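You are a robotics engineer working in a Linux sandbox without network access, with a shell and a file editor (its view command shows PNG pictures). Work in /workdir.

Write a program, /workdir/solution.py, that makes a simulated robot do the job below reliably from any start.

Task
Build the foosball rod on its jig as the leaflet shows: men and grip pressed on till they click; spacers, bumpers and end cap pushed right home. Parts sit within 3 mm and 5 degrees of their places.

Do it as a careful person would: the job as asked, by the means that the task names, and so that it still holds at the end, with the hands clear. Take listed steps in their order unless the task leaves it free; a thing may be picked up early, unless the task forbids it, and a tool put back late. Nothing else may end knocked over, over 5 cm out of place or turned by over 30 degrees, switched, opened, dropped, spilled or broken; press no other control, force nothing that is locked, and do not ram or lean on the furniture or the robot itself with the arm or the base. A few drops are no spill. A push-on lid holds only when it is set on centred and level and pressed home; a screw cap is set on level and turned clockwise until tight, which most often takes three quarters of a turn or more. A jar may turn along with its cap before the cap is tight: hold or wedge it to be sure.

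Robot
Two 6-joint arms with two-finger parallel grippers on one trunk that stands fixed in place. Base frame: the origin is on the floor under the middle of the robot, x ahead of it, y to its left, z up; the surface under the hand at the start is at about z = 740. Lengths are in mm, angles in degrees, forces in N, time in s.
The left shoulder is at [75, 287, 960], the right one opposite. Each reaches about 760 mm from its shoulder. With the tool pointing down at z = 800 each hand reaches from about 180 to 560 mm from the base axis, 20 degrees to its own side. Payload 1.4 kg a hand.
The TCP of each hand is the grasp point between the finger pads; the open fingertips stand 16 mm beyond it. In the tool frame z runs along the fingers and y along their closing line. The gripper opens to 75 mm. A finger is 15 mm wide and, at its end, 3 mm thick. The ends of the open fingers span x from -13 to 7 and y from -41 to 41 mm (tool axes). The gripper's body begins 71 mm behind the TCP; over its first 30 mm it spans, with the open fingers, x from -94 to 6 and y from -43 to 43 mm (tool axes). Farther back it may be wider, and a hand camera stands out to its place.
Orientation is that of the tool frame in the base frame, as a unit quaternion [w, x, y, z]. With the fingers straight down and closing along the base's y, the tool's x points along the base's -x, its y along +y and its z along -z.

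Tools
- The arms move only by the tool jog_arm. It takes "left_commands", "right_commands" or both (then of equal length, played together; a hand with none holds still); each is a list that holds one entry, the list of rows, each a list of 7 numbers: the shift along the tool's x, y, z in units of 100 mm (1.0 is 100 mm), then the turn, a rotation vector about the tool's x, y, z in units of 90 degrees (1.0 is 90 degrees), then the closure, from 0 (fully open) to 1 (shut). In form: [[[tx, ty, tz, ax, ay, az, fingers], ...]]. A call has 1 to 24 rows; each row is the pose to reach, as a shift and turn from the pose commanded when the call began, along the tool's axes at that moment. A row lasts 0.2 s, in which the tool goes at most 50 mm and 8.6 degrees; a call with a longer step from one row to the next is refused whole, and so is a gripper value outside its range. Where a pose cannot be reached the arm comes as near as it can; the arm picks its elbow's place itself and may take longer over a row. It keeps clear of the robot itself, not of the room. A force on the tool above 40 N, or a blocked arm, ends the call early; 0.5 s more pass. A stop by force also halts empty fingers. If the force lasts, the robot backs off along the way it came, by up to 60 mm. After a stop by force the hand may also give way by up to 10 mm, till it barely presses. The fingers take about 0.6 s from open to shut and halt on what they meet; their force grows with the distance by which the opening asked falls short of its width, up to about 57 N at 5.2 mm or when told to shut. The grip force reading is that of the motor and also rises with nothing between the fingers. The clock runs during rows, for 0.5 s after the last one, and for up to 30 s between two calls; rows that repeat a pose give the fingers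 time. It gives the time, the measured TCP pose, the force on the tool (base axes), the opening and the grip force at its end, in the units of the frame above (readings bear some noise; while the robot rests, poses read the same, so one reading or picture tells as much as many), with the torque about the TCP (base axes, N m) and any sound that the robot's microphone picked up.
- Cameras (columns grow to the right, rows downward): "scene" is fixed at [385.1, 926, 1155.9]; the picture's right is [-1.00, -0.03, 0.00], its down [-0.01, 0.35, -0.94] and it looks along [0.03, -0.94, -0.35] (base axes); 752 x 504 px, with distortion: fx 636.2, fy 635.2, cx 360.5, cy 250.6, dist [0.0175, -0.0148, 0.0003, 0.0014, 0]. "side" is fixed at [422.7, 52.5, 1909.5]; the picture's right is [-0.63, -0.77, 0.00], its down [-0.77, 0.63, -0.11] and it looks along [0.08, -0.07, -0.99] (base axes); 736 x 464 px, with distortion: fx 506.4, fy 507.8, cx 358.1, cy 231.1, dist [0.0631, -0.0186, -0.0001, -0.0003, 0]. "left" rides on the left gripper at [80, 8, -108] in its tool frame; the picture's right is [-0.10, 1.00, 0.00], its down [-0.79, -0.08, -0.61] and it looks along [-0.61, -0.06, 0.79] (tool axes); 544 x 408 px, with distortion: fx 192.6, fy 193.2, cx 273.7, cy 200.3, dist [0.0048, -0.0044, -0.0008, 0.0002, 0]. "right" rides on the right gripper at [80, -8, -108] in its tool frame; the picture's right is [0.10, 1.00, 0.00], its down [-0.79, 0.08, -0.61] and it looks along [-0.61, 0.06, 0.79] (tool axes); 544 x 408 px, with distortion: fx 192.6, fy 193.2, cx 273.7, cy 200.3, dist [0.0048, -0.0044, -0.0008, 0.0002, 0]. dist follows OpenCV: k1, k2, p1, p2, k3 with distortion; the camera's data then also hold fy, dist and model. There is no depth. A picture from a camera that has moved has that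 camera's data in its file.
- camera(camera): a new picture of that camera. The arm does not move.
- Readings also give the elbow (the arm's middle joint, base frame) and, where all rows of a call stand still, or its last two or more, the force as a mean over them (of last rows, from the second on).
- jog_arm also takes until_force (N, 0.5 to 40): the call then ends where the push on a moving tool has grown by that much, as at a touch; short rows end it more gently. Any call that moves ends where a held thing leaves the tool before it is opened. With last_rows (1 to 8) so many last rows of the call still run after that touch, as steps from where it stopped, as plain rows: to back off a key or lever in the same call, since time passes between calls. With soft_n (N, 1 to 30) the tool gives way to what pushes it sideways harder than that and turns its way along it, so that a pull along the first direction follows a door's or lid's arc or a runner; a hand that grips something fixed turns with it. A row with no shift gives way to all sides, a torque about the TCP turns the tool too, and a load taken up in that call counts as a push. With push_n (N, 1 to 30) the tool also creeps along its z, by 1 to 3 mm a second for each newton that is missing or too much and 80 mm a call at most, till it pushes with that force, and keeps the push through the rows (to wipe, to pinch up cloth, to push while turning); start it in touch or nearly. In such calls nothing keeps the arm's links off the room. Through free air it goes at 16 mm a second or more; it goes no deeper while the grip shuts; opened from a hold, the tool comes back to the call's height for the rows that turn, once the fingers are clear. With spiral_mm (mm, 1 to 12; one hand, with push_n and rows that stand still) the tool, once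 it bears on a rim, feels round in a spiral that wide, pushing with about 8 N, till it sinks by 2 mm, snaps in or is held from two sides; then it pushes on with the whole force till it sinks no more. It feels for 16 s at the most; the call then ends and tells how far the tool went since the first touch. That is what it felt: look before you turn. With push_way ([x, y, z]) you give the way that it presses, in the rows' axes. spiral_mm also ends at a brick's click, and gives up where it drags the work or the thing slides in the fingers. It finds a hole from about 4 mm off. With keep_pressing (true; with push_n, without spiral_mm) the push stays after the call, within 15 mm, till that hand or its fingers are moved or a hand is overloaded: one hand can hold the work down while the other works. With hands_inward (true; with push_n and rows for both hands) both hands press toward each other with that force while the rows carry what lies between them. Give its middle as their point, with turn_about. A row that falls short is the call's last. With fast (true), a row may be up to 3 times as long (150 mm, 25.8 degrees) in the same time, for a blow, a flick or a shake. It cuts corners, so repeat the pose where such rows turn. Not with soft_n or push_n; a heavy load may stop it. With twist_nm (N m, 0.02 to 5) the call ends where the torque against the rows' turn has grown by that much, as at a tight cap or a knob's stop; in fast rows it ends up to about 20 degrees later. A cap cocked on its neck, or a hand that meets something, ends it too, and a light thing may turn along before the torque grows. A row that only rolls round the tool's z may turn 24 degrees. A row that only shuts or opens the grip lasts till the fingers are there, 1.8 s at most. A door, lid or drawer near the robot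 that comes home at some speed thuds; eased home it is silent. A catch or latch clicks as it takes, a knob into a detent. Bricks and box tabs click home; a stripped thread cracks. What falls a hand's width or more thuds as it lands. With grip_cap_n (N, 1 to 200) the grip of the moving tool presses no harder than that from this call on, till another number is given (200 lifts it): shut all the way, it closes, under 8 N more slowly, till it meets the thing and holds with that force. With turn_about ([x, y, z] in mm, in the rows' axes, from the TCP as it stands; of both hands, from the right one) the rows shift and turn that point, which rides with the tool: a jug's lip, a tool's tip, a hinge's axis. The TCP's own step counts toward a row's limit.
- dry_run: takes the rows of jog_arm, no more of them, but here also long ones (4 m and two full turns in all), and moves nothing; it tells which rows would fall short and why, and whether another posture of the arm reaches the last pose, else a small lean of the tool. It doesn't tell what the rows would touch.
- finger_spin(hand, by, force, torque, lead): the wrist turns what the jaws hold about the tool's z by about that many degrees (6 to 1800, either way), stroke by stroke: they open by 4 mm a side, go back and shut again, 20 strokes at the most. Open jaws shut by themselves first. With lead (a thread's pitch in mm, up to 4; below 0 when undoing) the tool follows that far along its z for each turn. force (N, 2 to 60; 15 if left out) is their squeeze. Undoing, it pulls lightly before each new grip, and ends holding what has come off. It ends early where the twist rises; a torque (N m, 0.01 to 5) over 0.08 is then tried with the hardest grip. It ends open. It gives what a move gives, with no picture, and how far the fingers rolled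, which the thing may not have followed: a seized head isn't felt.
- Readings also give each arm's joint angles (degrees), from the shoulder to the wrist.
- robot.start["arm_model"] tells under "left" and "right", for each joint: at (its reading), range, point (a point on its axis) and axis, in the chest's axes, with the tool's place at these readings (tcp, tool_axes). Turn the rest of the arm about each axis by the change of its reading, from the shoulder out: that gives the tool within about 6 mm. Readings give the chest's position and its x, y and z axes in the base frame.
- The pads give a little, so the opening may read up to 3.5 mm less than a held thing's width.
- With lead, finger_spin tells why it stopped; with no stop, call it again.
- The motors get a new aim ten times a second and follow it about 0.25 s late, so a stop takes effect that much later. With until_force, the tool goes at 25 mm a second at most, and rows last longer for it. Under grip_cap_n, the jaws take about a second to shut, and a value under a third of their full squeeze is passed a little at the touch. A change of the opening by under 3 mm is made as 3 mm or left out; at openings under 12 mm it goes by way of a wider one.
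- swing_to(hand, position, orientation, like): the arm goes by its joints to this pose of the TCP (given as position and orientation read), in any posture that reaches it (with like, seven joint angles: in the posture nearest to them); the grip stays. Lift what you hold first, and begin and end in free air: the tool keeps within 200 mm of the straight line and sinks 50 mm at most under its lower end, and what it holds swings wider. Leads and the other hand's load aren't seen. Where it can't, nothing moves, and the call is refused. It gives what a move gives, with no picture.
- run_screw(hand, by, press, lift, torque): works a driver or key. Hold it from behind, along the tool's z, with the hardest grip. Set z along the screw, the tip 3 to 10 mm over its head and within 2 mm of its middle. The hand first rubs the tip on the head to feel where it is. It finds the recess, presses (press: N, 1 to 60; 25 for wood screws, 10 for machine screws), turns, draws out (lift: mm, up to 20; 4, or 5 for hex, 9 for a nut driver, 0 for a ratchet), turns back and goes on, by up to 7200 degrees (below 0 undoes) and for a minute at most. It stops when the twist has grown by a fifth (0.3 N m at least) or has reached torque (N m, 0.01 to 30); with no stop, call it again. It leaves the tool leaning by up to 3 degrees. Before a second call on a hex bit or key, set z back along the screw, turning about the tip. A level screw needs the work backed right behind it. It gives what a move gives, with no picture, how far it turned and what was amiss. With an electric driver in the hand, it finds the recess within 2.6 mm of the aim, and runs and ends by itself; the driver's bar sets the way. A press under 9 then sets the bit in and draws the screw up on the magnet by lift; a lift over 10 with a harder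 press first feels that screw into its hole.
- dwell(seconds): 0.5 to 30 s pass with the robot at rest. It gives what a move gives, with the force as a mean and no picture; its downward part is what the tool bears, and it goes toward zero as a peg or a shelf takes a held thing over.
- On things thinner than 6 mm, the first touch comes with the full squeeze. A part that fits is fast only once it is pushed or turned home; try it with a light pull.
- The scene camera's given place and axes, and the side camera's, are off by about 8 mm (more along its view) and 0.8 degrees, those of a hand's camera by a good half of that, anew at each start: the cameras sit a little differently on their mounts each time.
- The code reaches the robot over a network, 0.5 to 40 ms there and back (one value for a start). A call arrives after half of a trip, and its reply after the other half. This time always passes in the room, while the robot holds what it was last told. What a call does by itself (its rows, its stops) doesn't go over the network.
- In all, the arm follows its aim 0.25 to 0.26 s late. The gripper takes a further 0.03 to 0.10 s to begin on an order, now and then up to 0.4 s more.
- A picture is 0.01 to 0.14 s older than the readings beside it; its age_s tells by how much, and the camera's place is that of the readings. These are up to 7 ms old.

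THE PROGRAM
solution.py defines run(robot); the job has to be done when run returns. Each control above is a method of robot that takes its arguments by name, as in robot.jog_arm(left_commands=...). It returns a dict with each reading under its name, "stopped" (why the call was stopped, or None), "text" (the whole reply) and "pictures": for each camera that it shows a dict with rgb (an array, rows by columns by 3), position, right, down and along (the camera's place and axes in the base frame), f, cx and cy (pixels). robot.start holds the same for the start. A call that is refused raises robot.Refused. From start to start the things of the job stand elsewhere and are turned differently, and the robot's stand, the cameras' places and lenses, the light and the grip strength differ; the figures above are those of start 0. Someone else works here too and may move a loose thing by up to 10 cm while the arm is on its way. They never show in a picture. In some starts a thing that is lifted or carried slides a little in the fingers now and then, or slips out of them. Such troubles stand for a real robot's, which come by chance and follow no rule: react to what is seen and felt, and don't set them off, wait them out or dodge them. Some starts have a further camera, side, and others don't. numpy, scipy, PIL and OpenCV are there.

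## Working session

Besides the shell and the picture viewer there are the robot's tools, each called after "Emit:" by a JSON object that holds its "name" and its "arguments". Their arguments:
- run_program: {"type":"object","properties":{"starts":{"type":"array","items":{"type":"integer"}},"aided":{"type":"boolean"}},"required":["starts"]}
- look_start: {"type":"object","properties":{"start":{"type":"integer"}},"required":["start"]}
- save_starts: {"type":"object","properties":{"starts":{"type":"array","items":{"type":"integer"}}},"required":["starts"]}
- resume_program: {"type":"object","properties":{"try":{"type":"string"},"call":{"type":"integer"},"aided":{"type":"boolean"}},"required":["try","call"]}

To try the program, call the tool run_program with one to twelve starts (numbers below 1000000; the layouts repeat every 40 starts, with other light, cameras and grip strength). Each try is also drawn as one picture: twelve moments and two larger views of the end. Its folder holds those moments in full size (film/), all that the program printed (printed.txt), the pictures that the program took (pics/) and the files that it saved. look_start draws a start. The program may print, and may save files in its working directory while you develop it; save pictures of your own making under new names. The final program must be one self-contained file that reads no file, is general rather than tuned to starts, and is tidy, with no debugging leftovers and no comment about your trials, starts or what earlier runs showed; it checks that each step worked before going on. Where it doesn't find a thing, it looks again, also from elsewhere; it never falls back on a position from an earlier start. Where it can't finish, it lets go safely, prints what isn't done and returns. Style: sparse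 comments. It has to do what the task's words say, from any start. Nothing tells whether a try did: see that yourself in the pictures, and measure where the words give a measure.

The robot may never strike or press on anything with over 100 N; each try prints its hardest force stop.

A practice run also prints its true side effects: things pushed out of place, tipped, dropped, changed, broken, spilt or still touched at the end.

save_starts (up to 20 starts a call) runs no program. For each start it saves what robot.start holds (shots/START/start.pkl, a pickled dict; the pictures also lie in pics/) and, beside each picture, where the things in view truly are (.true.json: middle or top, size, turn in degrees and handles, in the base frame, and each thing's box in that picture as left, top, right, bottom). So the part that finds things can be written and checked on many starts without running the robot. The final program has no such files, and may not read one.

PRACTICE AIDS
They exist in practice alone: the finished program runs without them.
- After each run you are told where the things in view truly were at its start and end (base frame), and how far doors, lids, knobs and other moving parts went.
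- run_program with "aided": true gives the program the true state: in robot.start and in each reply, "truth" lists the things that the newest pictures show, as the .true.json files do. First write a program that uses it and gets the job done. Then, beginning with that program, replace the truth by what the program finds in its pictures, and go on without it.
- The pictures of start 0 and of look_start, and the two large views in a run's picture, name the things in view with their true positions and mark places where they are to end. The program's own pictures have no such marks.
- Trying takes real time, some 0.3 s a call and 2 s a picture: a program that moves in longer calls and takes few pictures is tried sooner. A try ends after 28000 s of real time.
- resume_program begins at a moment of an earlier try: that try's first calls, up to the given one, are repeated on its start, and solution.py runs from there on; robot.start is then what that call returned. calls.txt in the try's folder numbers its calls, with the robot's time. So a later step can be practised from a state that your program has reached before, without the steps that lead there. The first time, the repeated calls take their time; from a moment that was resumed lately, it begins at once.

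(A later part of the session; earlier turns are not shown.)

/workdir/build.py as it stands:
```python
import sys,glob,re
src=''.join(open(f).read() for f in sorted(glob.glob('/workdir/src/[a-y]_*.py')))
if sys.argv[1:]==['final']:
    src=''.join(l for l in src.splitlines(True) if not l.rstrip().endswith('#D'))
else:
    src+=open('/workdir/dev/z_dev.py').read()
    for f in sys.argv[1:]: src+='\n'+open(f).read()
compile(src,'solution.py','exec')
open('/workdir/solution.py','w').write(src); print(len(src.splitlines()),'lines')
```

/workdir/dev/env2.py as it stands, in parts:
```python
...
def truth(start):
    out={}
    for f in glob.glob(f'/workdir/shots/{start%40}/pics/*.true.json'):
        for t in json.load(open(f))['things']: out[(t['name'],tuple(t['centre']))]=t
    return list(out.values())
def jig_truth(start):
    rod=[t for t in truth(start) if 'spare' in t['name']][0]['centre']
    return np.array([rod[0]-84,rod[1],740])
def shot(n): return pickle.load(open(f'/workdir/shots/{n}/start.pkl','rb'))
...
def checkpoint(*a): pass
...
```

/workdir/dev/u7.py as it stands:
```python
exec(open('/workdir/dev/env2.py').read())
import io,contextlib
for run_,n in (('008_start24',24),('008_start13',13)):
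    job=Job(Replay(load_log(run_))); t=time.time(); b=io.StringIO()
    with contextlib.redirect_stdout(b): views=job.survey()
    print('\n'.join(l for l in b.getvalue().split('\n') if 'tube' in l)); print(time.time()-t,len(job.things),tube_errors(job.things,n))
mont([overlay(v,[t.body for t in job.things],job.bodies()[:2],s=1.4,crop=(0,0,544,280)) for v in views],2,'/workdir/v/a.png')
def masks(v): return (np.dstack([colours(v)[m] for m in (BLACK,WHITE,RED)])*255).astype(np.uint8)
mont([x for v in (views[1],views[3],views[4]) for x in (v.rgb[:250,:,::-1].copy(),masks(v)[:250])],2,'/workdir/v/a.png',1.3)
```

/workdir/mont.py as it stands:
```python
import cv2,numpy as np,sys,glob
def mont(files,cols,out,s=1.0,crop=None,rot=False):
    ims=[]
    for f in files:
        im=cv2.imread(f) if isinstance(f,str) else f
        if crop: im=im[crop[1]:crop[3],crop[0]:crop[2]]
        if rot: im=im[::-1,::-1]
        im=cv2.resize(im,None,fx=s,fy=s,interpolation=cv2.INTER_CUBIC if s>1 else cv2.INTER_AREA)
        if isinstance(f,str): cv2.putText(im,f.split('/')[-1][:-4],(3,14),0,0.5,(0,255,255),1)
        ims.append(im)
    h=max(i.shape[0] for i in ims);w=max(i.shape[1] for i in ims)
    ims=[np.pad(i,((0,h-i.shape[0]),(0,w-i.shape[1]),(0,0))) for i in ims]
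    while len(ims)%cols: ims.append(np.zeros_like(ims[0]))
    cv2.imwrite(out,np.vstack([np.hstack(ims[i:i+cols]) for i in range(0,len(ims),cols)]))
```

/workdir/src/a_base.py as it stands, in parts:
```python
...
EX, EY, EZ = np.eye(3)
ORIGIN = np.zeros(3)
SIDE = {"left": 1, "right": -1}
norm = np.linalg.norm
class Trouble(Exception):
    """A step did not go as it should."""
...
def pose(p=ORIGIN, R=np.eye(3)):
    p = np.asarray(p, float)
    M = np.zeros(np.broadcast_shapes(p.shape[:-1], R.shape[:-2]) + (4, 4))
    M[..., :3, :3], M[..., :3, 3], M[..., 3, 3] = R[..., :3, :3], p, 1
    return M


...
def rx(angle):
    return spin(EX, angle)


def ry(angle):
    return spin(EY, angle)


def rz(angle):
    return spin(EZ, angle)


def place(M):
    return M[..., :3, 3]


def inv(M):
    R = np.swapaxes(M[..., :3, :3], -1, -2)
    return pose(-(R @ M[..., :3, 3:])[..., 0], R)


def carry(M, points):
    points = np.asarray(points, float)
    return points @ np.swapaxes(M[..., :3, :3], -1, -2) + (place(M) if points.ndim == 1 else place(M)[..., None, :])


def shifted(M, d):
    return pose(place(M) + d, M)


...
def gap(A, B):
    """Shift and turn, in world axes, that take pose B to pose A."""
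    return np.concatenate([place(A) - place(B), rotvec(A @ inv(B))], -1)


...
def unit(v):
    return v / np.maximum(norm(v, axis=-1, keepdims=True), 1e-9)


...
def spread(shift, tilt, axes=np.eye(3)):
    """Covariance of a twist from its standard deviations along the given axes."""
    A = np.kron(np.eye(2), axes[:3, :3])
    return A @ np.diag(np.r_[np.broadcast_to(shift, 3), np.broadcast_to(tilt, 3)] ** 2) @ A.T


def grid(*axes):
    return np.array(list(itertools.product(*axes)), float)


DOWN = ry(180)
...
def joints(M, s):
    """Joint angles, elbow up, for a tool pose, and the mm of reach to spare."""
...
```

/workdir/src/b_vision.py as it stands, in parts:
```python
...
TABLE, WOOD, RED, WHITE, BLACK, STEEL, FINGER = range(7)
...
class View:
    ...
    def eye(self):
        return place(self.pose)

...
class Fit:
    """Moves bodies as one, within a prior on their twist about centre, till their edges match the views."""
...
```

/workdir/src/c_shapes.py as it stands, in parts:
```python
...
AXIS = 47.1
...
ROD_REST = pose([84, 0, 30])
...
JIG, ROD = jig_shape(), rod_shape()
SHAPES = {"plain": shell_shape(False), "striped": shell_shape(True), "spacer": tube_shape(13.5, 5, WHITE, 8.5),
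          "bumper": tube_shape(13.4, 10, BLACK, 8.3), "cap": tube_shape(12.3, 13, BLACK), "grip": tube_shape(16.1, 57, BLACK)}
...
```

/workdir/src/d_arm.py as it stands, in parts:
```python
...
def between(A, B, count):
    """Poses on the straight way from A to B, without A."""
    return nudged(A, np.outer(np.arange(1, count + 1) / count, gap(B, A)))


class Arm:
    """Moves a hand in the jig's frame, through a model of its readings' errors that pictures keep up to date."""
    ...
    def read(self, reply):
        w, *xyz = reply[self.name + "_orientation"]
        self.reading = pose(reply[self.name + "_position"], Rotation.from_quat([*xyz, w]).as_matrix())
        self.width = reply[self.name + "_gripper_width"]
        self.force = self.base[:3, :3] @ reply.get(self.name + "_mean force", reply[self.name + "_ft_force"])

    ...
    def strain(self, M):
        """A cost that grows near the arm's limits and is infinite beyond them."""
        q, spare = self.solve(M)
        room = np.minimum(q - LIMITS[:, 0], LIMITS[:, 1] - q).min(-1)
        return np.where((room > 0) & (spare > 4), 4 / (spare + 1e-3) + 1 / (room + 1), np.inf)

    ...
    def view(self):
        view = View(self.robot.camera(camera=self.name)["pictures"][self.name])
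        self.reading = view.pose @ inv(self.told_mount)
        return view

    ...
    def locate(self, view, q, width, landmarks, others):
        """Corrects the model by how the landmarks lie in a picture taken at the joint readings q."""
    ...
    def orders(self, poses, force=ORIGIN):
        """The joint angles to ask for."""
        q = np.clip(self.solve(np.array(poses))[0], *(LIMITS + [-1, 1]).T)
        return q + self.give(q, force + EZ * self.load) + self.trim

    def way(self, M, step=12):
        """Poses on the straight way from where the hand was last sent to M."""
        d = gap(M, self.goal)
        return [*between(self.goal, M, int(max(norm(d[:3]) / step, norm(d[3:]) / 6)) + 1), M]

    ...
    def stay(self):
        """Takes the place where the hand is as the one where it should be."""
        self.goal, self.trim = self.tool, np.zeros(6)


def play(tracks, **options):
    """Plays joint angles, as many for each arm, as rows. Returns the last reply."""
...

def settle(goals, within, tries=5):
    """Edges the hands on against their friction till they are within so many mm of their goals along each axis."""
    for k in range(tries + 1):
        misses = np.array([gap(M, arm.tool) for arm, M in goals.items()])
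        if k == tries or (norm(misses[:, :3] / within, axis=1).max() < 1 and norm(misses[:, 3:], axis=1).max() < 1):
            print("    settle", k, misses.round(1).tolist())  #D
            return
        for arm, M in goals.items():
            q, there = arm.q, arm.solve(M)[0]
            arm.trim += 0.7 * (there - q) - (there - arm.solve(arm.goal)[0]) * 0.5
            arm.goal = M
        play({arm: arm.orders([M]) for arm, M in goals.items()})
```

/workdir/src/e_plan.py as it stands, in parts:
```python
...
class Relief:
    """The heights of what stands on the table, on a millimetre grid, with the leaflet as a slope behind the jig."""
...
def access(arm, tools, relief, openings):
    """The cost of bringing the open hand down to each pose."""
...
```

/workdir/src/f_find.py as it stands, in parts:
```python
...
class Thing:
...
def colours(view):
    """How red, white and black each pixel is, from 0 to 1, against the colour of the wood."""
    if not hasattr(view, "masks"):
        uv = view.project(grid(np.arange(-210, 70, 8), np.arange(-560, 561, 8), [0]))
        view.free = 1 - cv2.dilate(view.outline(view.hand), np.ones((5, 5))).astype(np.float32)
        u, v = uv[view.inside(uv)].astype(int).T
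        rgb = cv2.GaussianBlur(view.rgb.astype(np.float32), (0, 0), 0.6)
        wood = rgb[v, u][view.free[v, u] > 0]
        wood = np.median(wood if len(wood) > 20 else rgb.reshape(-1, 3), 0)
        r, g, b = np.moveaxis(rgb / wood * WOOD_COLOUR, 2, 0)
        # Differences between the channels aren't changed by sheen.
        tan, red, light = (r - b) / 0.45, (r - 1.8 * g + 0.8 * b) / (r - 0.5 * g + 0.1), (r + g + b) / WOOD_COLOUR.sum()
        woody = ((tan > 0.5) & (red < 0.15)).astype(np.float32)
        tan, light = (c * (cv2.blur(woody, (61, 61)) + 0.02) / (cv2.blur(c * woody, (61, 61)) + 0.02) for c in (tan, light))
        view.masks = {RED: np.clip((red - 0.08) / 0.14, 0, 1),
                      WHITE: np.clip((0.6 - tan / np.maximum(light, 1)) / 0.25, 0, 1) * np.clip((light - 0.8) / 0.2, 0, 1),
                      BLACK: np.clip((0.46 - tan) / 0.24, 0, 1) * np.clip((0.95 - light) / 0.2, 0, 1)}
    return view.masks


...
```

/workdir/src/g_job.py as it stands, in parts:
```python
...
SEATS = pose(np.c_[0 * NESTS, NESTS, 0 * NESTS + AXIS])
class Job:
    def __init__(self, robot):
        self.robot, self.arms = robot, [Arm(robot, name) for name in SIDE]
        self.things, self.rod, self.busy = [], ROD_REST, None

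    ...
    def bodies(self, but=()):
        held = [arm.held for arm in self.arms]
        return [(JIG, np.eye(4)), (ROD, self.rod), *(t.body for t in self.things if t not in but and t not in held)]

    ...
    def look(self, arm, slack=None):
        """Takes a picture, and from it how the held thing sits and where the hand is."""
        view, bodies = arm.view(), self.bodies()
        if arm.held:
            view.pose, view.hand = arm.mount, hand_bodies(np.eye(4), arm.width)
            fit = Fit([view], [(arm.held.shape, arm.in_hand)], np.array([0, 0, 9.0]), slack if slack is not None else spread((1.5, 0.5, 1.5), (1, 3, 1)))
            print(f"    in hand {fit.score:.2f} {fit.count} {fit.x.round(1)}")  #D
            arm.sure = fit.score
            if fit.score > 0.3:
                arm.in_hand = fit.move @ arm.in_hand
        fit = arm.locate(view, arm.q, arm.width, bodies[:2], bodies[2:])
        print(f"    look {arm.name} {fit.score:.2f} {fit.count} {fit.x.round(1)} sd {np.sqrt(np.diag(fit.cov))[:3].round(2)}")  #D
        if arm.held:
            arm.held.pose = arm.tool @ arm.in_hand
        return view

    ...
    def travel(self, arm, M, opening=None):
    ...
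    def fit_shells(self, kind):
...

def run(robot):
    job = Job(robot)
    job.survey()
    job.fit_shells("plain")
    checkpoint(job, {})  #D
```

```bash
cd /workdir; sed -i 's#(r - b) / 0.45,#(r - b) / 0.4,#' src/f_find.py; sed -i "s/if 'tube' in l/if 'shell' in l/" dev/u7.py; python3 dev/u7.py 2>&1 | tail -32
```

```text
   shell plain [-200.   517.5] 252 match 0.92 fit 0.67 449 [-1.3 -2.8  0.2  0.1  0.6 -0.7]
   shell plain [-142.5  260. ] 342 match 0.88 fit 0.67 437 [ 0.7  0.5 -0.4  0.3 -0.1  0.6]
   shell striped [-180. -285.] 186 match 0.86 fit 0.68 405 [-0.3  0.7  0.9 -0.6 -0.3  0.3]
   shell plain [-137.5  152.5] 354 match 0.85 fit 0.65 415 [ 0.2 -0.3  0.1 -0.1 -0.5  1.9]
   shell plain [-135.  100.] 0 match 0.85 fit 0.66 403 [ 0.5  0.3  0.5  0.6 -0.5 -0. ]
   shell plain [-132.5   42.5] 354 match 0.84 fit 0.66 409 [-0.2  0.1  0.8  0.2 -0.6 -1.5]
   shell striped [-180.  -192.5] 174 match 0.83 fit 0.70 432 [-0.8  0.1  1.2 -0.3 -0.1 -2.5]
   shell striped [-150.  -75.] 0 match 0.82 fit 0.65 469 [ 2.1 -0.1  0.2 -0.7  0.6 -0.2]
   shell striped [-137.5  -15. ] 6 match 0.80 fit 0.68 441 [ 1.1  0.4  0.7 -0.7  0.7 -1.7]
   shell striped [  -5. -385.] 132 match 0.78 fit 0.55 274 [ 2.1 -1.   0.3 -0.3 -0.1  0.8]
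6.950199365615845 16 s[-0.  0.  2.] 90/90 s[-1. -0.  2.] 90/90 b[ 0. -0. -1.] 88/90 b[ 0.  1. -1.] 88/89 c[ 1. -0. -2.] 19/90
   shell plain [-102.5  500. ] 42 match 0.87 fit 0.62 334 [-0.9 -0.9 -0.1  0.7 -0.2  0.9]
   shell plain [-180.   202.5] 198 match 0.87 fit 0.74 451 [-2.4  0.3  0.3 -0.7 -0.2  1.5]
   shell plain [-132.5  100. ] 0 match 0.85 fit 0.71 384 [-2.   0.5  0.8 -1.   0.4 -0.1]
   shell plain [-132.5   35. ] 0 match 0.84 fit 0.69 430 [-1.5 -0.1 -0.6  0.5  0.2  0. ]
   shell striped [-172.5 -230. ] 198 match 0.84 fit 0.71 434 [ 0.4 -0.4  0.4 -0.2 -0.3  0.4]
   shell striped [-135. -165.] 0 match 0.83 fit 0.70 461 [ 0.6  0.3  1.  -0.1  0.2 -0.2]
   shell striped [-135. -100.] 0 match 0.83 fit 0.71 449 [ 0.5 -0.4  1.2  0.1  0.2 -0.3]
   shell striped [-135.  -35.] 0 match 0.80 fit 0.71 463 [ 0.9 -0.2  0.4 -1.   0.5 -0.2]
   shell striped [  15. -360.] 306 match 0.76 fit 0.63 293 [ 2.2 -1.6  0.1 -0.1 -0.3  1.5]
6.613431692123413 15 s[ 0. -0.  1.] 86/90 s[-0. -0.  3.] 86/90 b[-0.  1. -1.] 87/90 b[-1.  1. -1.] 89/90 c[ 1.  0. -3.] 89/90
```

View /workdir/v/a.png

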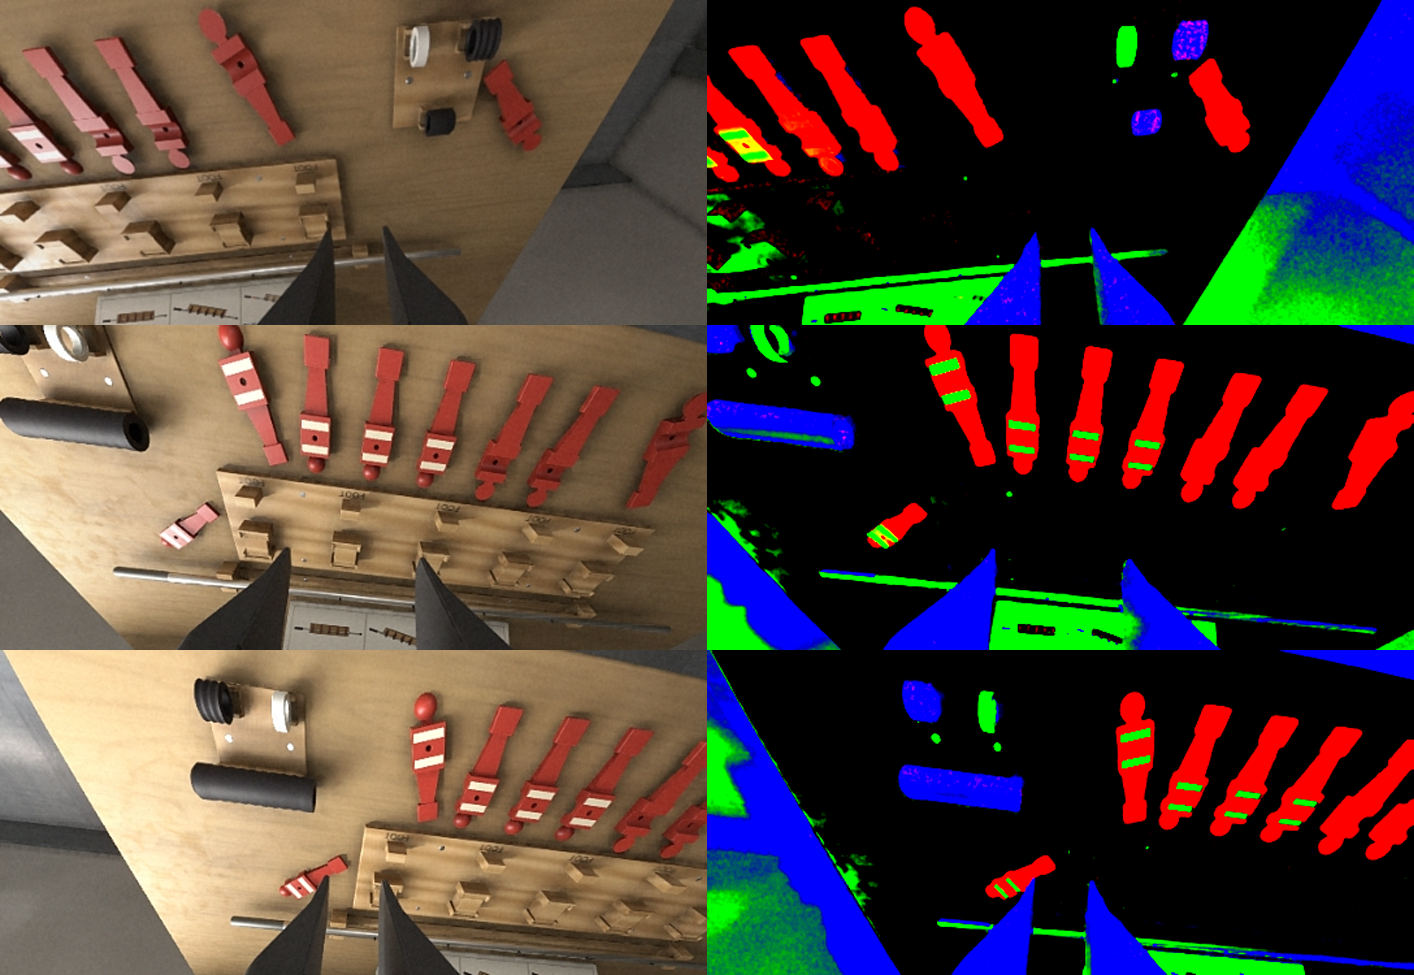

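```bash
cd /workdir; python3 - <<'E'
import re
s=open('src/f_find.py').read()
s=s.replace("view.masks = {RED: np.clip((red - 0.08) / 0.14, 0, 1),","view.masks = {RED: np.clip((red - 0.08) / 0.14, 0, 1) * np.clip((r - g - 0.08) / 0.08, 0, 1),")
open('src/f_find.py','w').write(s)
E
cat dev/u2.py | head -30
cat > dev/v1.py <<'E'
exec(open('/workdir/dev/env2.py').read())
class R: pass
r=R(); r.start=shot(0)
for J in ((495,-80),(495,120),(595,20),(695,-80),(695,120)):
  print(J)
  for h in SIDE:
    a=Arm(r,h); a.base=pose([-J[0],-J[1],-740])
    for side in (1,-1):
      out=[]
      for al in (-30,-15,0,15,30):
        y,lean=grid([335],np.arange(0,61,5)).T
        G=pose(np.c_[0*y,y*a.s,0*y],ry(-lean)@rz(90*a.s*side)@DOWN@ry(al))@pose([0,0,-3])
        c=sum(a.strain(P@G) for P in (ROD_REST,shifted(ROD_REST,EZ*45),pose([0,0,47]),pose([0,0,80])))
        ok=lean[c<1.2]
        out.append(f'{al}:'+(f'{ok.min():.0f}-{ok.max():.0f}' if len(ok) else '-'))
      print('  ',h,'inner' if side==1 else 'outer',out)
print(carry(ry(15),EZ))
E
python3 dev/v1.py
```

```text
exec(open('/workdir/dev/env2.py').read())
class R: pass
def setup(n):
    r=R(); r.start=shot(n); o=jig_truth(n)
    arms=[Arm(r,h) for h in SIDE]
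    for a in arms: a.base=pose(-o)
    things=[]
    for t in truth(n):
        c=np.array(t['centre'])-o
        if 'shell' in t['name']:
            k=t['name'].split()[0]; M=pose(c*[1,1,0],rz(t['yaw']+90))@pose([17.8,0,14*(k=='plain')]); things.append([k,M])
        elif 'spare' not in t['name']: things.append(['bumper',pose(c)])
    things.append(['grip',pose([-121,-395,30.6],rx(90))])
    return arms,things
if __name__=='__main__':
  G={k:shell_grasps(k) for k in ('plain','striped')}
  for n in range(40):
    arms,things=setup(n); t0=time.time()
    out=f'{n:2d} {jig_truth(n)[:2]}'
    goals=pose(np.c_[0*NESTS,NESTS,0*NESTS+AXIS])
    rel=Relief([])
    gc={(k,a.name):np.where(G[k].final,G[k].at(a,goals,rel),np.inf) for k in G for a in arms}
    out+=' '+' '.join(''.join(a.name[0] for a in arms if np.isfinite(gc['striped',a.name][j]).any()) or '-' for j in range(5))+' :'
    for i,(k,M) in enumerate(things):
        if k not in G: continue
        rel=Relief([(JIG,np.eye(4)),(ROD,ROD_REST)]+[(SHAPES[k2],M2) for j,(k2,M2) in enumerate(things) if j!=i])
        cs={a.name:G[k].at(a,M,rel) for a in arms}
        direct=sum(any(np.isfinite(cs[h]+gc[k,h][j]).any() for h in cs) for j in range(5))
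        if any(np.isfinite(c).any() for c in cs.values()): out+=f' {k[0]}{direct}'
        else:
(495, -80)
   left inner ['-30:5-60', '-15:5-60', '0:0-60', '15:0-60', '30:5-60']
   left outer ['-30:0-60', '-15:5-60', '0:5-60', '15:5-60', '30:15-60']
   right inner ['-30:0-60', '-15:5-60', '0:10-60', '15:15-60', '30:25-60']
   right outer ['-30:60-60', '-15:5-60', '0:5-60', '15:0-60', '30:0-60']
(495, 120)
   left inner ['-30:5-60', '-15:5-60', '0:10-60', '15:20-60', '30:30-60']
   left outer ['-30:-', '-15:10-60', '0:5-60', '15:0-60', '30:0-60']
   right inner ['-30:10-60', '-15:5-60', '0:5-60', '15:0-60', '30:0-60']
   right outer ['-30:0-60', '-15:5-60', '0:5-60', '15:10-60', '30:20-60']
(595, 20)
   left inner ['-30:25-60', '-15:25-60', '0:30-60', '15:35-60', '30:45-60']
   left outer ['-30:30-60', '-15:25-60', '0:25-60', '15:25-60', '30:35-60']
   right inner ['-30:25-60', '-15:25-60', '0:25-60', '15:30-60', '30:40-60']
   right outer ['-30:30-60', '-15:25-60', '0:25-60', '15:30-60', '30:35-60']
(695, -80)
   left inner ['-30:60-60', '-15:55-60', '0:55-60', '15:-', '30:-']
   left outer ['-30:55-60', '-15:55-60', '0:60-60', '15:-', '30:-']
   right inner ['-30:55-60', '-15:55-60', '0:-', '15:-', '30:-']
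   right outer ['-30:-', '-15:60-60', '0:55-60', '15:-', '30:-']
(695, 120)
   left inner ['-30:60-60', '-15:60-60', '0:-', '15:-', '30:-']
   left outer ['-30:-', '-15:-', '0:60-60', '15:-', '30:-']
   right inner ['-30:-', '-15:55-60', '0:55-60', '15:60-60', '30:-']
   right outer ['-30:55-60', '-15:55-60', '0:60-60', '15:-', '30:-']
[0.26 0.   0.97]
```

```bash
cd /workdir; cat > dev/v2.py <<'E'
exec(open('/workdir/dev/env2.py').read())
class R: pass
def setup(n):
    r=R(); r.start=shot(n); o=jig_truth(n)
    job=Job(r)
    for a in job.arms: a.base=pose(-o); a.stay()
    for t in truth(n):
        c=np.array(t['centre'])-o
        if 'shell' in t['name']:
            k=t['name'].split()[0]; job.things.append(Thing(k,pose(c*[1,1,0],rz(t['yaw']+90))@pose([17.8,0,14*(k=='plain')])))
        elif 'spare' not in t['name']:
            k=[k for k in SHAPES if k in t['name']][0]
            job.things.append(Thing(k,pose(c,rz(t['yaw'])@rx(t['tilt']))))
    job.things.append(Thing('grip',pose([-121,-395,30.6],rx(90))))
    return job
def seat(job,kind):
    for t,S in zip([t for t in job.things if t.kind==kind],SEATS): t.pose=S; t.fitted=True
E
cat > dev/v3.py <<'E'
exec(open('/workdir/dev/v2.py').read())
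for n in range(40):
    job=setup(n); seat(job,'plain'); rel=Relief([b for b in job.bodies() if b[0] is not ROD]); out=f'{n} {jig_truth(n)[:2]}'
    for a in job.arms:
        P=grid(np.r_[180,np.arange(330,450,20)],np.arange(0,76,5),(-45,-30,-15,0,15,30),(1,-1)); y,lean,al,side=P.T
        G=pose(np.c_[0*y,y*a.s,0*y],ry(-lean)@rz(90*a.s*side)@DOWN@ry(al))@pose([0,0,-3])
        c=access(a,ROD_REST@G,rel,32)+access(a,pose([0,0,AXIS])@G,rel,32)+lean/60+np.abs(al)/60
        out+=f'  {np.isfinite(c).sum():4d} {P[c.argmin()]} {c.min():.1f}'
    print(out)
E
python3 dev/v3.py
```

```text
0 [595. -30.]   404 [330.  35.   0.   1.] 0.9   327 [330.  35.   0.   1.] 0.9
1 [545. 120.]   361 [180.  20.   0.   1.] 0.7   542 [410.  20.   0.  -1.] 0.7
2 [595. -80.]   427 [370.  35.   0.  -1.] 0.9   269 [180.  35.   0.  -1.] 0.9
3 [645. -30.]   257 [330.  45.   0.   1.] 1.2   181 [330.  50.   0.   1.] 1.2
4 [495. -80.]   744 [370.  10.   0.  -1.] 0.5   533 [180.  10.   0.  -1.] 0.5
5 [595.  20.]   362 [330.  35.   0.   1.] 0.9   366 [330.  35.   0.   1.] 0.9
6 [645. -30.]   257 [330.  45.   0.   1.] 1.2   187 [330.  50.   0.   1.] 1.2
7 [645. -30.]   257 [330.  45.   0.   1.] 1.2   179 [330.  50.   0.   1.] 1.2
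8 [545. 120.]   361 [180.  20.   0.   1.] 0.7   542 [410.  20.   0.  -1.] 0.7
9 [645. -80.]   273 [370.  45.   0.   1.] 1.2   145 [180.  40.   0.   1.] 1.2
10 [645.  70.]   182 [180.  40.   0.   1.] 1.2   241 [350.  45.   0.   1.] 1.2
11 [545.  20.]   493 [330.  25.   0.   1.] 0.7   509 [330.  20.   0.   1.] 0.7
12 [545. -80.]   576 [370.  20.   0.  -1.] 0.7   394 [180.  20.   0.  -1.] 0.7
13 [595. -30.]   404 [330.  35.   0.   1.] 0.9   324 [330.  35.   0.   1.] 0.9
14 [545. 120.]   361 [180.  20.   0.   1.] 0.7   540 [410.  20.   0.  -1.] 0.7
15 [595. -30.]   404 [330.  35.   0.   1.] 0.9   323 [330.  35.   0.   1.] 0.9
16 [595.  20.]   362 [330.  35.   0.   1.] 0.9   366 [330.  35.   0.   1.] 0.9
17 [645. -80.]   273 [370.  45.   0.   1.] 1.2   148 [180.  40.   0.   1.] 1.2
18 [645. -80.]   262 [370.  45.   0.   1.] 1.2   148 [180.  40.   0.   1.] 1.2
19 [645. -30.]   289 [330.  45.   0.   1.] 1.2   186 [330.  50.   0.   1.] 1.2
20 [595.  70.]   310 [180.  35.   0.  -1.] 0.9   390 [370.  35.   0.   1.] 0.9
21 [595. -30.]   404 [330.  35.   0.   1.] 0.9   327 [330.  35.   0.   1.] 0.9
22 [595. 120.]   250 [180.  35.   0.   1.] 0.9   395 [410.  35.   0.  -1.] 0.9
23 [495.  20.]   648 [330.  10.   0.   1.] 0.5   674 [330.  10.   0.   1.] 0.5
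24 [545.  20.]   493 [330.  25.   0.   1.] 0.7   505 [330.  20.   0.   1.] 0.7
25 [495.  20.]   648 [330.  10.   0.   1.] 0.5   678 [330.  10.   0.   1.] 0.5
26 [495.  70.]   572 [180.  10.   0.  -1.] 0.5   709 [350.  10.   0.  -1.] 0.5
27 [545.  20.]   498 [330.  25.   0.   1.] 0.7   510 [330.  20.   0.   1.] 0.7
28 [495. -80.]   744 [370.  10.   0.  -1.] 0.5   533 [180.  10.   0.  -1.] 0.5
29 [645. 120.]   130 [180.  40.   0.   1.] 1.3   240 [410.  45.   0.   1.] 1.2
30 [545.  70.]   437 [180.  25.   0.  -1.] 0.7   538 [370.  20.   0.   1.] 0.7
31 [545. -80.]   576 [370.  20.   0.  -1.] 0.7   394 [180.  20.   0.  -1.] 0.7
32 [645. -80.]   273 [370.  45.   0.   1.] 1.2   147 [180.  40.   0.   1.] 1.2
33 [695. -80.]   107 [350.  60.   0.   1.] 1.5    15 [370.  65.   0.  -1.] 1.7
34 [545. -30.]   546 [330.  20.   0.   1.] 0.7   453 [330.  25.   0.   1.] 0.7
35 [595.  20.]   362 [330.  35.   0.   1.] 0.9   366 [330.  35.   0.   1.] 0.9
36 [595. -80.]   428 [370.  35.   0.  -1.] 0.9   275 [180.  35.   0.  -1.] 0.9
37 [595.  20.]   361 [330.  35.   0.   1.] 0.9   366 [330.  35.   0.   1.] 0.9
38 [595. -30.]   404 [330.  35.   0.   1.] 0.9   324 [330.  35.   0.   1.] 0.9
39 [545.  70.]   437 [180.  25.   0.  -1.] 0.7   542 [370.  20.   0.   1.] 0.7
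```

```bash
cd /workdir; python3 - <<'E'
s=open('src/c_shapes.py').read()
s=s.replace('SHAPES = {"plain"','SHAPES = {"rod": ROD, "plain"')
open('src/c_shapes.py','w').write(s)
s=open('src/g_job.py').read()
s=s.replace("self.things, self.rod, self.busy = [], ROD_REST, None",'self.things, self.rod = [], Thing("rod", ROD_REST)')
s=s.replace("return [(JIG, np.eye(4)), (ROD, self.rod), *(t.body for t in self.things if t not in but and t not in held)]",
"return [(JIG, np.eye(4)), *(t.body for t in [self.rod, *self.things] if t not in but and t not in held)]")
s=s.replace("""        view, bodies = arm.view(), self.bodies()
        if arm.held:
""","""        view = arm.view()
        if arm.held and arm.held is not self.rod:
""")
s=s.replace("""        fit = arm.locate(view, arm.q, arm.width, bodies[:2], bodies[2:])
""","""        loose = [t for t in self.things if not t.fitted]
        fit = arm.locate(view, arm.q, arm.width, self.bodies(loose), [t.body for t in loose if t is not arm.held])
""")
s=s.replace('''

def run(robot):''','''
    # -------- the rod

    def rod_grasp(self, arm, seat):
        y, lean, tilt, side = grid(np.r_[180, 330:450:20], np.arange(0, 76, 5), (-30, -15, 0, 15), (1, -1)).T
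        grasps = pose(np.outer(y * arm.s, EY), ry(-lean) @ rz(90 * arm.s * side) @ DOWN @ ry(tilt)) @ pose([0, 0, -3])
        relief = self.relief(self.rod)
        cost = sum(access(arm, M @ grasps, relief, 34) for M in (self.rod.pose, seat))
        cost += (lean + np.abs(tilt)) / 60 + 0.4 * (y > 180) + 0.3 * (side < 0)
        print("rod grasp", arm.name, [v[cost.argmin()] for v in (y, lean, tilt, side, cost)])  #D
        if not np.isfinite(cost.min()):
            raise Trouble("the rod is out of reach")
        return grasps[cost.argmin()]

    def look_at_rod(self, slack):
        views = [self.look(arm) for arm in self.arms]
        if self.arms[0].held:
            poses = [arm.tool @ arm.in_hand for arm in self.arms]
            ys = [inv(arm.in_hand)[1, 3] for arm in self.arms]
            a, b = (carry(M, EY * y) for M, y in zip(poses, ys))
            y, x = unit(a - b), unit(np.cross(a - b, poses[0][:3, 2] + poses[1][:3, 2]))
            self.rod.pose = pose((a + b - y * sum(ys)) / 2, np.c_[x, y, np.cross(x, y)])
        fit = Fit(views, [self.rod.body], place(self.rod.pose), slack, self.bodies([self.rod]))
        self.rod.pose = fit.move @ self.rod.pose
        print(f"    rod {fit.score:.2f} {fit.count} {fit.x.round(1)} at {gap(self.rod.pose, np.eye(4)).round(1)} sd {np.sqrt(np.diag(fit.cov)).round(2)}")  #D
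        for arm in self.arms:
            arm.in_hand = inv(arm.tool) @ self.rod.pose

    def fit_rod(self):
        checkpoint(self)  #D
        seat, slack = pose([0, 0, AXIS]), spread((1, 1.5, 1), (0.2, 3, 0.2))
        grasps = {arm: self.rod_grasp(arm, seat) for arm in self.arms}
        for arm, grasp in grasps.items():
            self.travel(arm, shifted(self.rod.pose @ grasp @ pose([0, 0, -25]), EZ * 25), 34)
        self.look_at_rod(slack)
        goals = {arm: self.rod.pose @ grasp for arm, grasp in grasps.items()}
        move({arm: M @ pose([0, 0, -22]) for arm, M in goals.items()})
        self.look_at_rod(slack)
        goals = {arm: self.rod.pose @ grasp for arm, grasp in grasps.items()}
        move(goals, 6)
        settle(goals, 1.2, 3)
        for arm in self.arms:
            arm.opening, arm.held, arm.in_hand = 0, self.rod, inv(arm.tool) @ self.rod.pose
        reply = play({arm: [joints(arm.aim, arm.s)[0]] for arm in self.arms})
        print("    gripped", [(a.width, a.force) for a in self.arms])  #D
        for arm in self.arms:
            arm.load = 2.5

        def holding(M):
            return {arm: pose(carry(M @ arm_inv, ORIGIN), (M @ arm_inv)) for arm, arm_inv in ((a, inv(a.in_hand)) for a in self.arms)}

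        up = shifted(self.rod.pose, EZ * 50)
        move(holding(up), 10)
        print("    lifted", [(gap(a.tool, a.goal).round(1), a.force) for a in self.arms])  #D
        move(holding(pose([0, 0, up[2, 3]])), 12)
        self.look_at_rod(slack)
        over = shifted(seat, EZ * 10)
        move(holding(over), 6)
        for _ in range(4):
            settle(holding(over), (0.7, 0.7, 2), 3)
            self.look_at_rod(slack)
            miss = gap(self.rod.pose, over)
            if norm(miss[:2]) < 0.8 and abs(miss[4]) < 3 and abs(miss[5]) < 0.2:
                break
        checkpoint(self)  #D
        move(holding(seat), 2.5)
        for arm in self.arms:
            arm.load = 0
        move(holding(seat), 2.5, -3 * EZ)
        print("    down", [(gap(a.tool, a.goal).round(1), a.force) for a in self.arms])  #D
        self.look_at_rod(slack)
        for arm in self.arms:
            arm.stay()
        move({arm: arm.goal for arm in self.arms})
        for arm in self.arms:
            arm.opening, arm.held = 34, None
        play({arm: [joints(arm.aim, arm.s)[0]] for arm in self.arms})
        move({arm: arm.goal @ pose([0, 0, -35]) for arm in self.arms}, 8)
        self.look_at_rod(slack)


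def run(robot):''')
s=s.replace('''    job.fit_shells("plain")
''','''    job.fit_shells("plain")
    job.fit_rod()
''')
open('src/g_job.py','w').write(s)
s=open('src/d_arm.py').read()
s=s.replace('''def settle(''','''def move(goals, step=12, force=ORIGIN, **options):
    """Takes the hands straight to their goals, in step with each other."""
    count = max(len(arm.way(M, step)) for arm, M in goals.items()) - 1
    tracks = {arm: arm.orders([*between(arm.goal, M, count), M], force) for arm, M in goals.items()}
    for arm, M in goals.items():
        arm.goal = M
    return play(tracks, **options)


def settle(''')
open('src/d_arm.py','w').write(s)
E
python3 build.py
```

```text
1373 lines
```

Emit:
{"name": "run_program", "arguments": {"starts": [24,3]}}

```text
start 24: the program ran to its end; ended at 226 s after 184 calls; force stops 0; side effects: none; picture: runs/009_start24/film.png
truly, at the start (base frame, mm): plain man shell middle [349.0, 551.0, 747.0], turned 161.0 degrees; plain man shell middle [386.0, 286.0, 747.0], turned -107.0 degrees; plain man shell middle [390.0, 174.0, 747.0], turned -94.0 degrees; plain man shell middle [393.0, 120.0, 747.0], turned -90.0 degrees; plain man shell middle [395.0, 65.0, 747.0], turned -97.0 degrees; spare foosball rod middle [629.0, 20.0, 770.0], turned 0.0 degrees; spacer ring middle [360.0, 385.0, 769.0], turned 180.0 degrees; rod bumper middle [360.0, 448.0, 769.0], turned 142.0 degrees; rod end cap middle [424.0, 415.0, 768.0], turned 90.0 degrees; spacer ring middle [360.0, -345.0, 769.0], turned 0.0 degrees; rod bumper middle [360.0, -400.0, 769.0], turned 24.0 degrees; striped man shell middle [391.0, 3.0, 747.0], turned -86.0 degrees; striped man shell middle [380.0, -55.0, 747.0], turned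 -90.0 degrees; striped man shell middle [382.0, -174.0, 747.0], turned 82.0 degrees; striped man shell middle [382.0, -262.0, 747.0], turned 96.0 degrees; striped man shell middle [555.0, -379.0, 747.0], turned 43.0 degrees
truly, at the end (base frame, mm): plain man shell middle [527.0, -100.0, 781.0], turned -90.0 degrees; plain man shell middle [527.0, 260.0, 781.0], turned -90.0 degrees; plain man shell middle [527.0, 140.0, 781.0], turned -90.0 degrees; plain man shell middle [527.0, 20.0, 781.0], turned -90.0 degrees; plain man shell middle [527.0, -220.0, 781.0], turned -90.0 degrees; spare foosball rod middle [545.0, 21.0, 788.0], turned -180.0 degrees; spacer ring middle [360.0, 385.0, 769.0], turned 180.0 degrees; rod bumper middle [360.0, 448.0, 769.0], turned 142.0 degrees; rod end cap middle [424.0, 415.0, 768.0], turned 90.0 degrees; spacer ring middle [360.0, -345.0, 769.0], turned 0.0 degrees; rod bumper middle [360.0, -400.0, 769.0], turned 24.0 degrees; striped man shell middle [391.0, 3.0, 747.0], turned -86.0 degrees; striped man shell middle [380.0, -55.0, 747.0], turned -90.0 degrees; striped man shell middle [382.0, -174.0, 747.0], turned 82.0 degrees; striped man shell middle [382.0, -262.0, 747.0], turned 96.0 degrees; striped man shell middle [555.0, -379.0, 747.0], turned 43.0 degrees
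00 [-0.1 -0.6  0.8  0.  -0.1  0. ] sd [0.08 0.08 0.17]
    [pic 155]    look right 0.49 900 [-0.1 -0.3  0.3 -0.1 -0.2  0. ] sd [0.08 0.08 0.15]
    rod 0.32 434 [ 0.3  0.2 -0.8  0.1 -3.4  0.1] at [84.1 -0.2 28.9  0.1 -6.2  0.1] sd [0.36 0.29 0.58 0.14 1.57 0.08]
    settle 3 [[0.2, 0.1, 0.9, -0.1, -0.0, 0.2], [-1.1, -0.3, -1.4, -0.0, 0.3, 0.2]]
    gripped [(15.7, array([0.41, 0.18, 0.05])), (15.4, array([-1.14, -0.42,  0.52]))]
    lifted [(array([-1.2, -0.3, -7.2, -0.2,  0.7,  0.1]), array([ 0.2 ,  0.01, -2.4 ])), (array([-2.3, -0.5, -9.2, -0.1,  0.9,  0. ]), array([-0.2 , -0.59, -2.9 ]))]
    [pic 163]    look left 0.51 900 [-0.  -0.4  0.6  0.1 -0.   0.1] sd [0.13 0.09 0.17]
    [pic 164]    look right 0.52 900 [-0.  -0.1  0.2  0.  -0.  -0.2] sd [0.13 0.09 0.14]
    rod 0.35 379 [ 1.  -1.  -0.4 -0.3  0.9  0.4] at [-0.8 -0.  72.5  0.1  1.3 -0.1] sd [0.25 0.19 0.44 0.12 1.3  0.07]
    settle 3 [[0.4, -0.0, 1.1, -0.1, -0.0, 0.2], [1.1, 0.3, 1.1, 0.1, -0.1, 0.1]]
    [pic 169]    look left 0.51 900 [-0.1 -0.7  0.1  0.1 -0.   0. ] sd [0.11 0.07 0.14]
    [pic 170]    look right 0.50 900 [ 0.2  0.2 -0.1 -0.  -0.   0. ] sd [0.1  0.08 0.12]
    rod 0.36 379 [ 0.2 -0.1 -0.4 -0.1  0.4 -0.1] at [-0.7  0.5 55.5 -0.   0.5 -0.2] sd [0.26 0.2  0.43 0.12 1.3  0.07]
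    settle 3 [[0.7, -0.1, 0.9, -0.0, -0.0, -0.1], [0.3, 0.4, 0.7, 0.1, -0.2, 0.0]]
    [pic 174]    look left 0.51 900 [-0.  -0.5  0.4  0.  -0.1  0. ] sd [0.1  0.07 0.14]
    [pic 175]    look right 0.50 900 [-0.1  0.3  0.1  0.  -0.   0. ] sd [0.09 0.08 0.12]
    rod 0.35 370 [ 0.3  0.1 -0.5 -0.1 -0.4 -0. ] at [-0.5  0.4 55.3 -0.1 -0.4  0. ] sd [0.27 0.21 0.43 0.12 1.27 0.07]
== checkpoint 175 t=218.6 cpu=23
    down [(array([-0.9,  1.3, -1.1,  0.5, -0.2,  0. ]), array([-0.41,  0.9 , -0.1 ])), (array([-1. , -0.2, -1.4, -0.2,  0. ,  0.1]), array([ 0.49,  1.  , -0.1 ]))]
    [pic 178]    look left 0.47 900 [-1.1  0.2 -2.   0.2  0.2 -0. ] sd [0.1  0.07 0.13]
    [pic 179]    look right 0.44 900 [-1.2  1.1 -0.7 -0.1  0.2  0.1] sd [0.1  0.08 0.12]
    rod 0.40 341 [ 0.   0.1  0.  -0.  -0.4 -0. ] at [-0.1  0.3 46.8  0.2 -0.8  0. ] sd [0.25 0.19 0.41 0.11 1.3  0.07]
    [pic 183]    look left 0.53 900 [ 0.  -0.2  0.7  0.  -0.1  0. ] sd [0.14 0.1  0.16]
    [pic 184]    look right 0.52 900 [ 0.4 -0.5  0.2 -0.1 -0.  -0. ] sd [0.14 0.1  0.15]
    rod 0.38 422 [ 0.5  0.2 -0.6 -0.1  1.   0.1] at [ 0.4  0.5 46.2  0.1  0.3  0.1] sd [0.33 0.27 0.56 0.13 1.88 0.08]
== checkpoint 184 t=226.1 cpu=24
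== end 184 t=226.1 cpu=24

start 3: the program ran to its end; ended at 283 s after 240 calls; force stops 0; side effects: none; picture: runs/009_start3/film.png
truly, at the start (base frame, mm): plain man shell middle [614.0, 330.0, 747.0], turned 129.0 degrees; plain man shell middle [608.0, 488.0, 747.0], turned -64.0 degrees; plain man shell middle [481.0, 161.0, 747.0], turned 123.0 degrees; plain man shell middle [472.0, 76.0, 747.0], turned -87.0 degrees; plain man shell middle [502.0, 3.0, 747.0], turned -90.0 degrees; spare foosball rod middle [729.0, -30.0, 770.0], turned 0.0 degrees; spacer ring middle [460.0, 335.0, 769.0], turned 180.0 degrees; rod bumper middle [460.0, 386.0, 769.0], turned 137.0 degrees; rod end cap middle [524.0, 365.0, 768.0], turned 90.0 degrees; spacer ring middle [460.0, -395.0, 769.0], turned 0.0 degrees; rod bumper middle [495.0, -458.0, 758.0], turned 180.0 degrees; striped man shell middle [479.0, -64.0, 747.0], turned -110.0 degrees; striped man shell middle [463.0, -203.0, 747.0], turned 98.0 degrees; striped man shell middle [431.0, -435.0, 747.0], turned 11.0 degrees; striped man shell middle [651.0, -470.0, 747.0], turned -21.0 degrees; striped man shell middle [477.0, -310.0, 747.0], turned -84.0 degrees
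truly, at the end (base frame, mm): plain man shell middle [627.0, -30.0, 781.0], turned -90.0 degrees; plain man shell middle [627.0, 90.0, 781.0], turned -90.0 degrees; plain man shell middle [627.0, -150.0, 781.0], turned -90.0 degrees; plain man shell middle [627.0, 210.0, 781.0], turned -90.0 degrees; plain man shell middle [627.0, -270.0, 781.0], turned -90.0 degrees; spare foosball rod middle [645.0, -31.0, 788.0], turned 180.0 degrees; spacer ring middle [460.0, 335.0, 769.0], turned 180.0 degrees; rod bumper middle [460.0, 386.0, 769.0], turned 137.0 degrees; rod end cap middle [524.0, 365.0, 768.0], turned 90.0 degrees; spacer ring middle [460.0, -395.0, 769.0], turned 0.0 degrees; rod bumper middle [495.0, -458.0, 758.0], turned 180.0 degrees; striped man shell middle [479.0, -64.0, 747.0], turned -110.0 degrees; striped man shell middle [463.0, -203.0, 747.0], turned 98.0 degrees; striped man shell middle [431.0, -435.0, 747.0], turned 11.0 degrees; striped man shell middle [651.0, -470.0, 747.0], turned -21.0 degrees; striped man shell middle [477.0, -310.0, 747.0], turned -84.0 degrees
 0.43])), (15.5, array([-15.17,   1.24,  11.86]))]
    lifted [(array([ 1.8,  0.3, -2.3,  0.5, -0.1, -0. ]), array([ 1.61,  0.49, -2.5 ])), (array([  2.4,   0.1, -23.6,   2.1,   0.1,  -0.3]), array([ 0.41,  0.38, -3.1 ]))]
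    [pic 214]    look left 0.54 900 [-0.7  2.3  1.5 -0.2 -0.2  0.2] sd [0.11 0.09 0.15]
    [pic 215]    look right 0.38 900 [ 0.5 -2.   1.7 -0.1 -0.4 -0.2] sd [0.09 0.08 0.15]
    rod 0.17 332 [ 0.8 -1.8  0.6 -0.3  1.6  0.2] at [ 2.9 -4.5 62.6  1.9  1.9  0.2] sd [0.61 0.2  0.66 0.14 1.82 0.13]
    settle 3 [[5.1, 1.2, 3.5, 0.3, -1.4, 0.2], [3.0, 0.7, 6.8, -0.2, -1.1, 0.2]]
    [pic 220]    look left 0.47 900 [-1.   0.3  0.1 -0.1 -0.1 -0. ] sd [0.09 0.1  0.14]
    [pic 221]    look right 0.40 900 [-0.7  0.7 -0.2  0.   0.1 -0. ] sd [0.08 0.08 0.12]
    rod 0.18 283 [ 0.9 -0.1  0.6 -0.2  0.7  0.2] at [-2.6 -1.3 52.2  0.1  1.9  0.4] sd [0.69 0.21 0.67 0.14 1.95 0.15]
    settle 3 [[1.3, -0.4, 1.8, -0.3, -0.3, 0.2], [3.6, 1.1, 4.1, -0.2, -0.7, 0.3]]
    [pic 225]    look left 0.48 900 [-0.1 -0.1 -0.1  0.2 -0.3 -0. ] sd [0.09 0.09 0.13]
    [pic 226]    look right 0.39 900 [ 0.4 -0.5  0.3 -0.  -0.  -0. ] sd [0.09 0.09 0.12]
    rod 0.36 360 [ 1.2  0.1  2.3 -0.3 -0.5  0.3] at [-2.2  0.3 55.7 -0.1  0.1  0.1] sd [0.41 0.2  0.34 0.09 1.51 0.1 ]
    settle 3 [[-0.5, 1.1, 0.8, -0.0, 0.2, 0.0], [0.5, -0.5, -0.8, 0.2, -0.2, -0.1]]
    [pic 230]    look left 0.51 900 [-0.4 -0.6  0.3  0.1 -0.1 -0. ] sd [0.08 0.08 0.13]
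    [pic 231]    look right 0.41 900 [-0.   0.1 -0.   0.   0.   0. ] sd [0.09 0.08 0.11]
    rod 0.36 357 [-0.2  0.1  0.2  0.  -0.2  0. ] at [-0.3  0.  57.5 -0.3 -0.2 -0. ] sd [0.4  0.2  0.33 0.09 1.43 0.1 ]
== checkpoint 231 t=275.0 cpu=28
    down [(array([-1.3,  1.6, -0.9,  0.1,  0.3,  0.1]), array([-2.31, -1.29,  4.3 ])), (array([-1.9,  0. , -1.1, -0.1,  0.6,  0.1]), array([2.69, 1.02, 1.5 ]))]
    [pic 234]    look left 0.48 900 [-0.8  1.3 -2.6 -0.   0.2  0. ] sd [0.08 0.07 0.13]
    [pic 235]    look right 0.36 900 [-0.9  1.  -1.1 -0.1  0.2  0.1] sd [0.08 0.09 0.12]
    rod 0.40 304 [ 0.3 -0.2 -0.3  0.  -0.5  0.1] at [-0.7  0.1 47.3  0.1 -0.3  0.1] sd [0.49 0.22 0.39 0.1  1.58 0.11]
    [pic 239]    look left 0.54 900 [-0.   0.7  1.6 -0.2 -0.   0.1] sd [0.11 0.1  0.13]
    [pic 240]    look right 0.48 900 [-0.5  0.1  0.8  0.1 -0.  -0.1] sd [0.11 0.12 0.13]
    rod 0.37 361 [ 0.1 -0.2  0.   0.  -0.   0. ] at [-0.6 -0.1 47.4  0.1 -0.3  0.1] sd [0.58 0.34 0.46 0.11 2.24 0.12]
== checkpoint 240 t=282.9 cpu=29
== end 240 t=282.9 cpu=29
```

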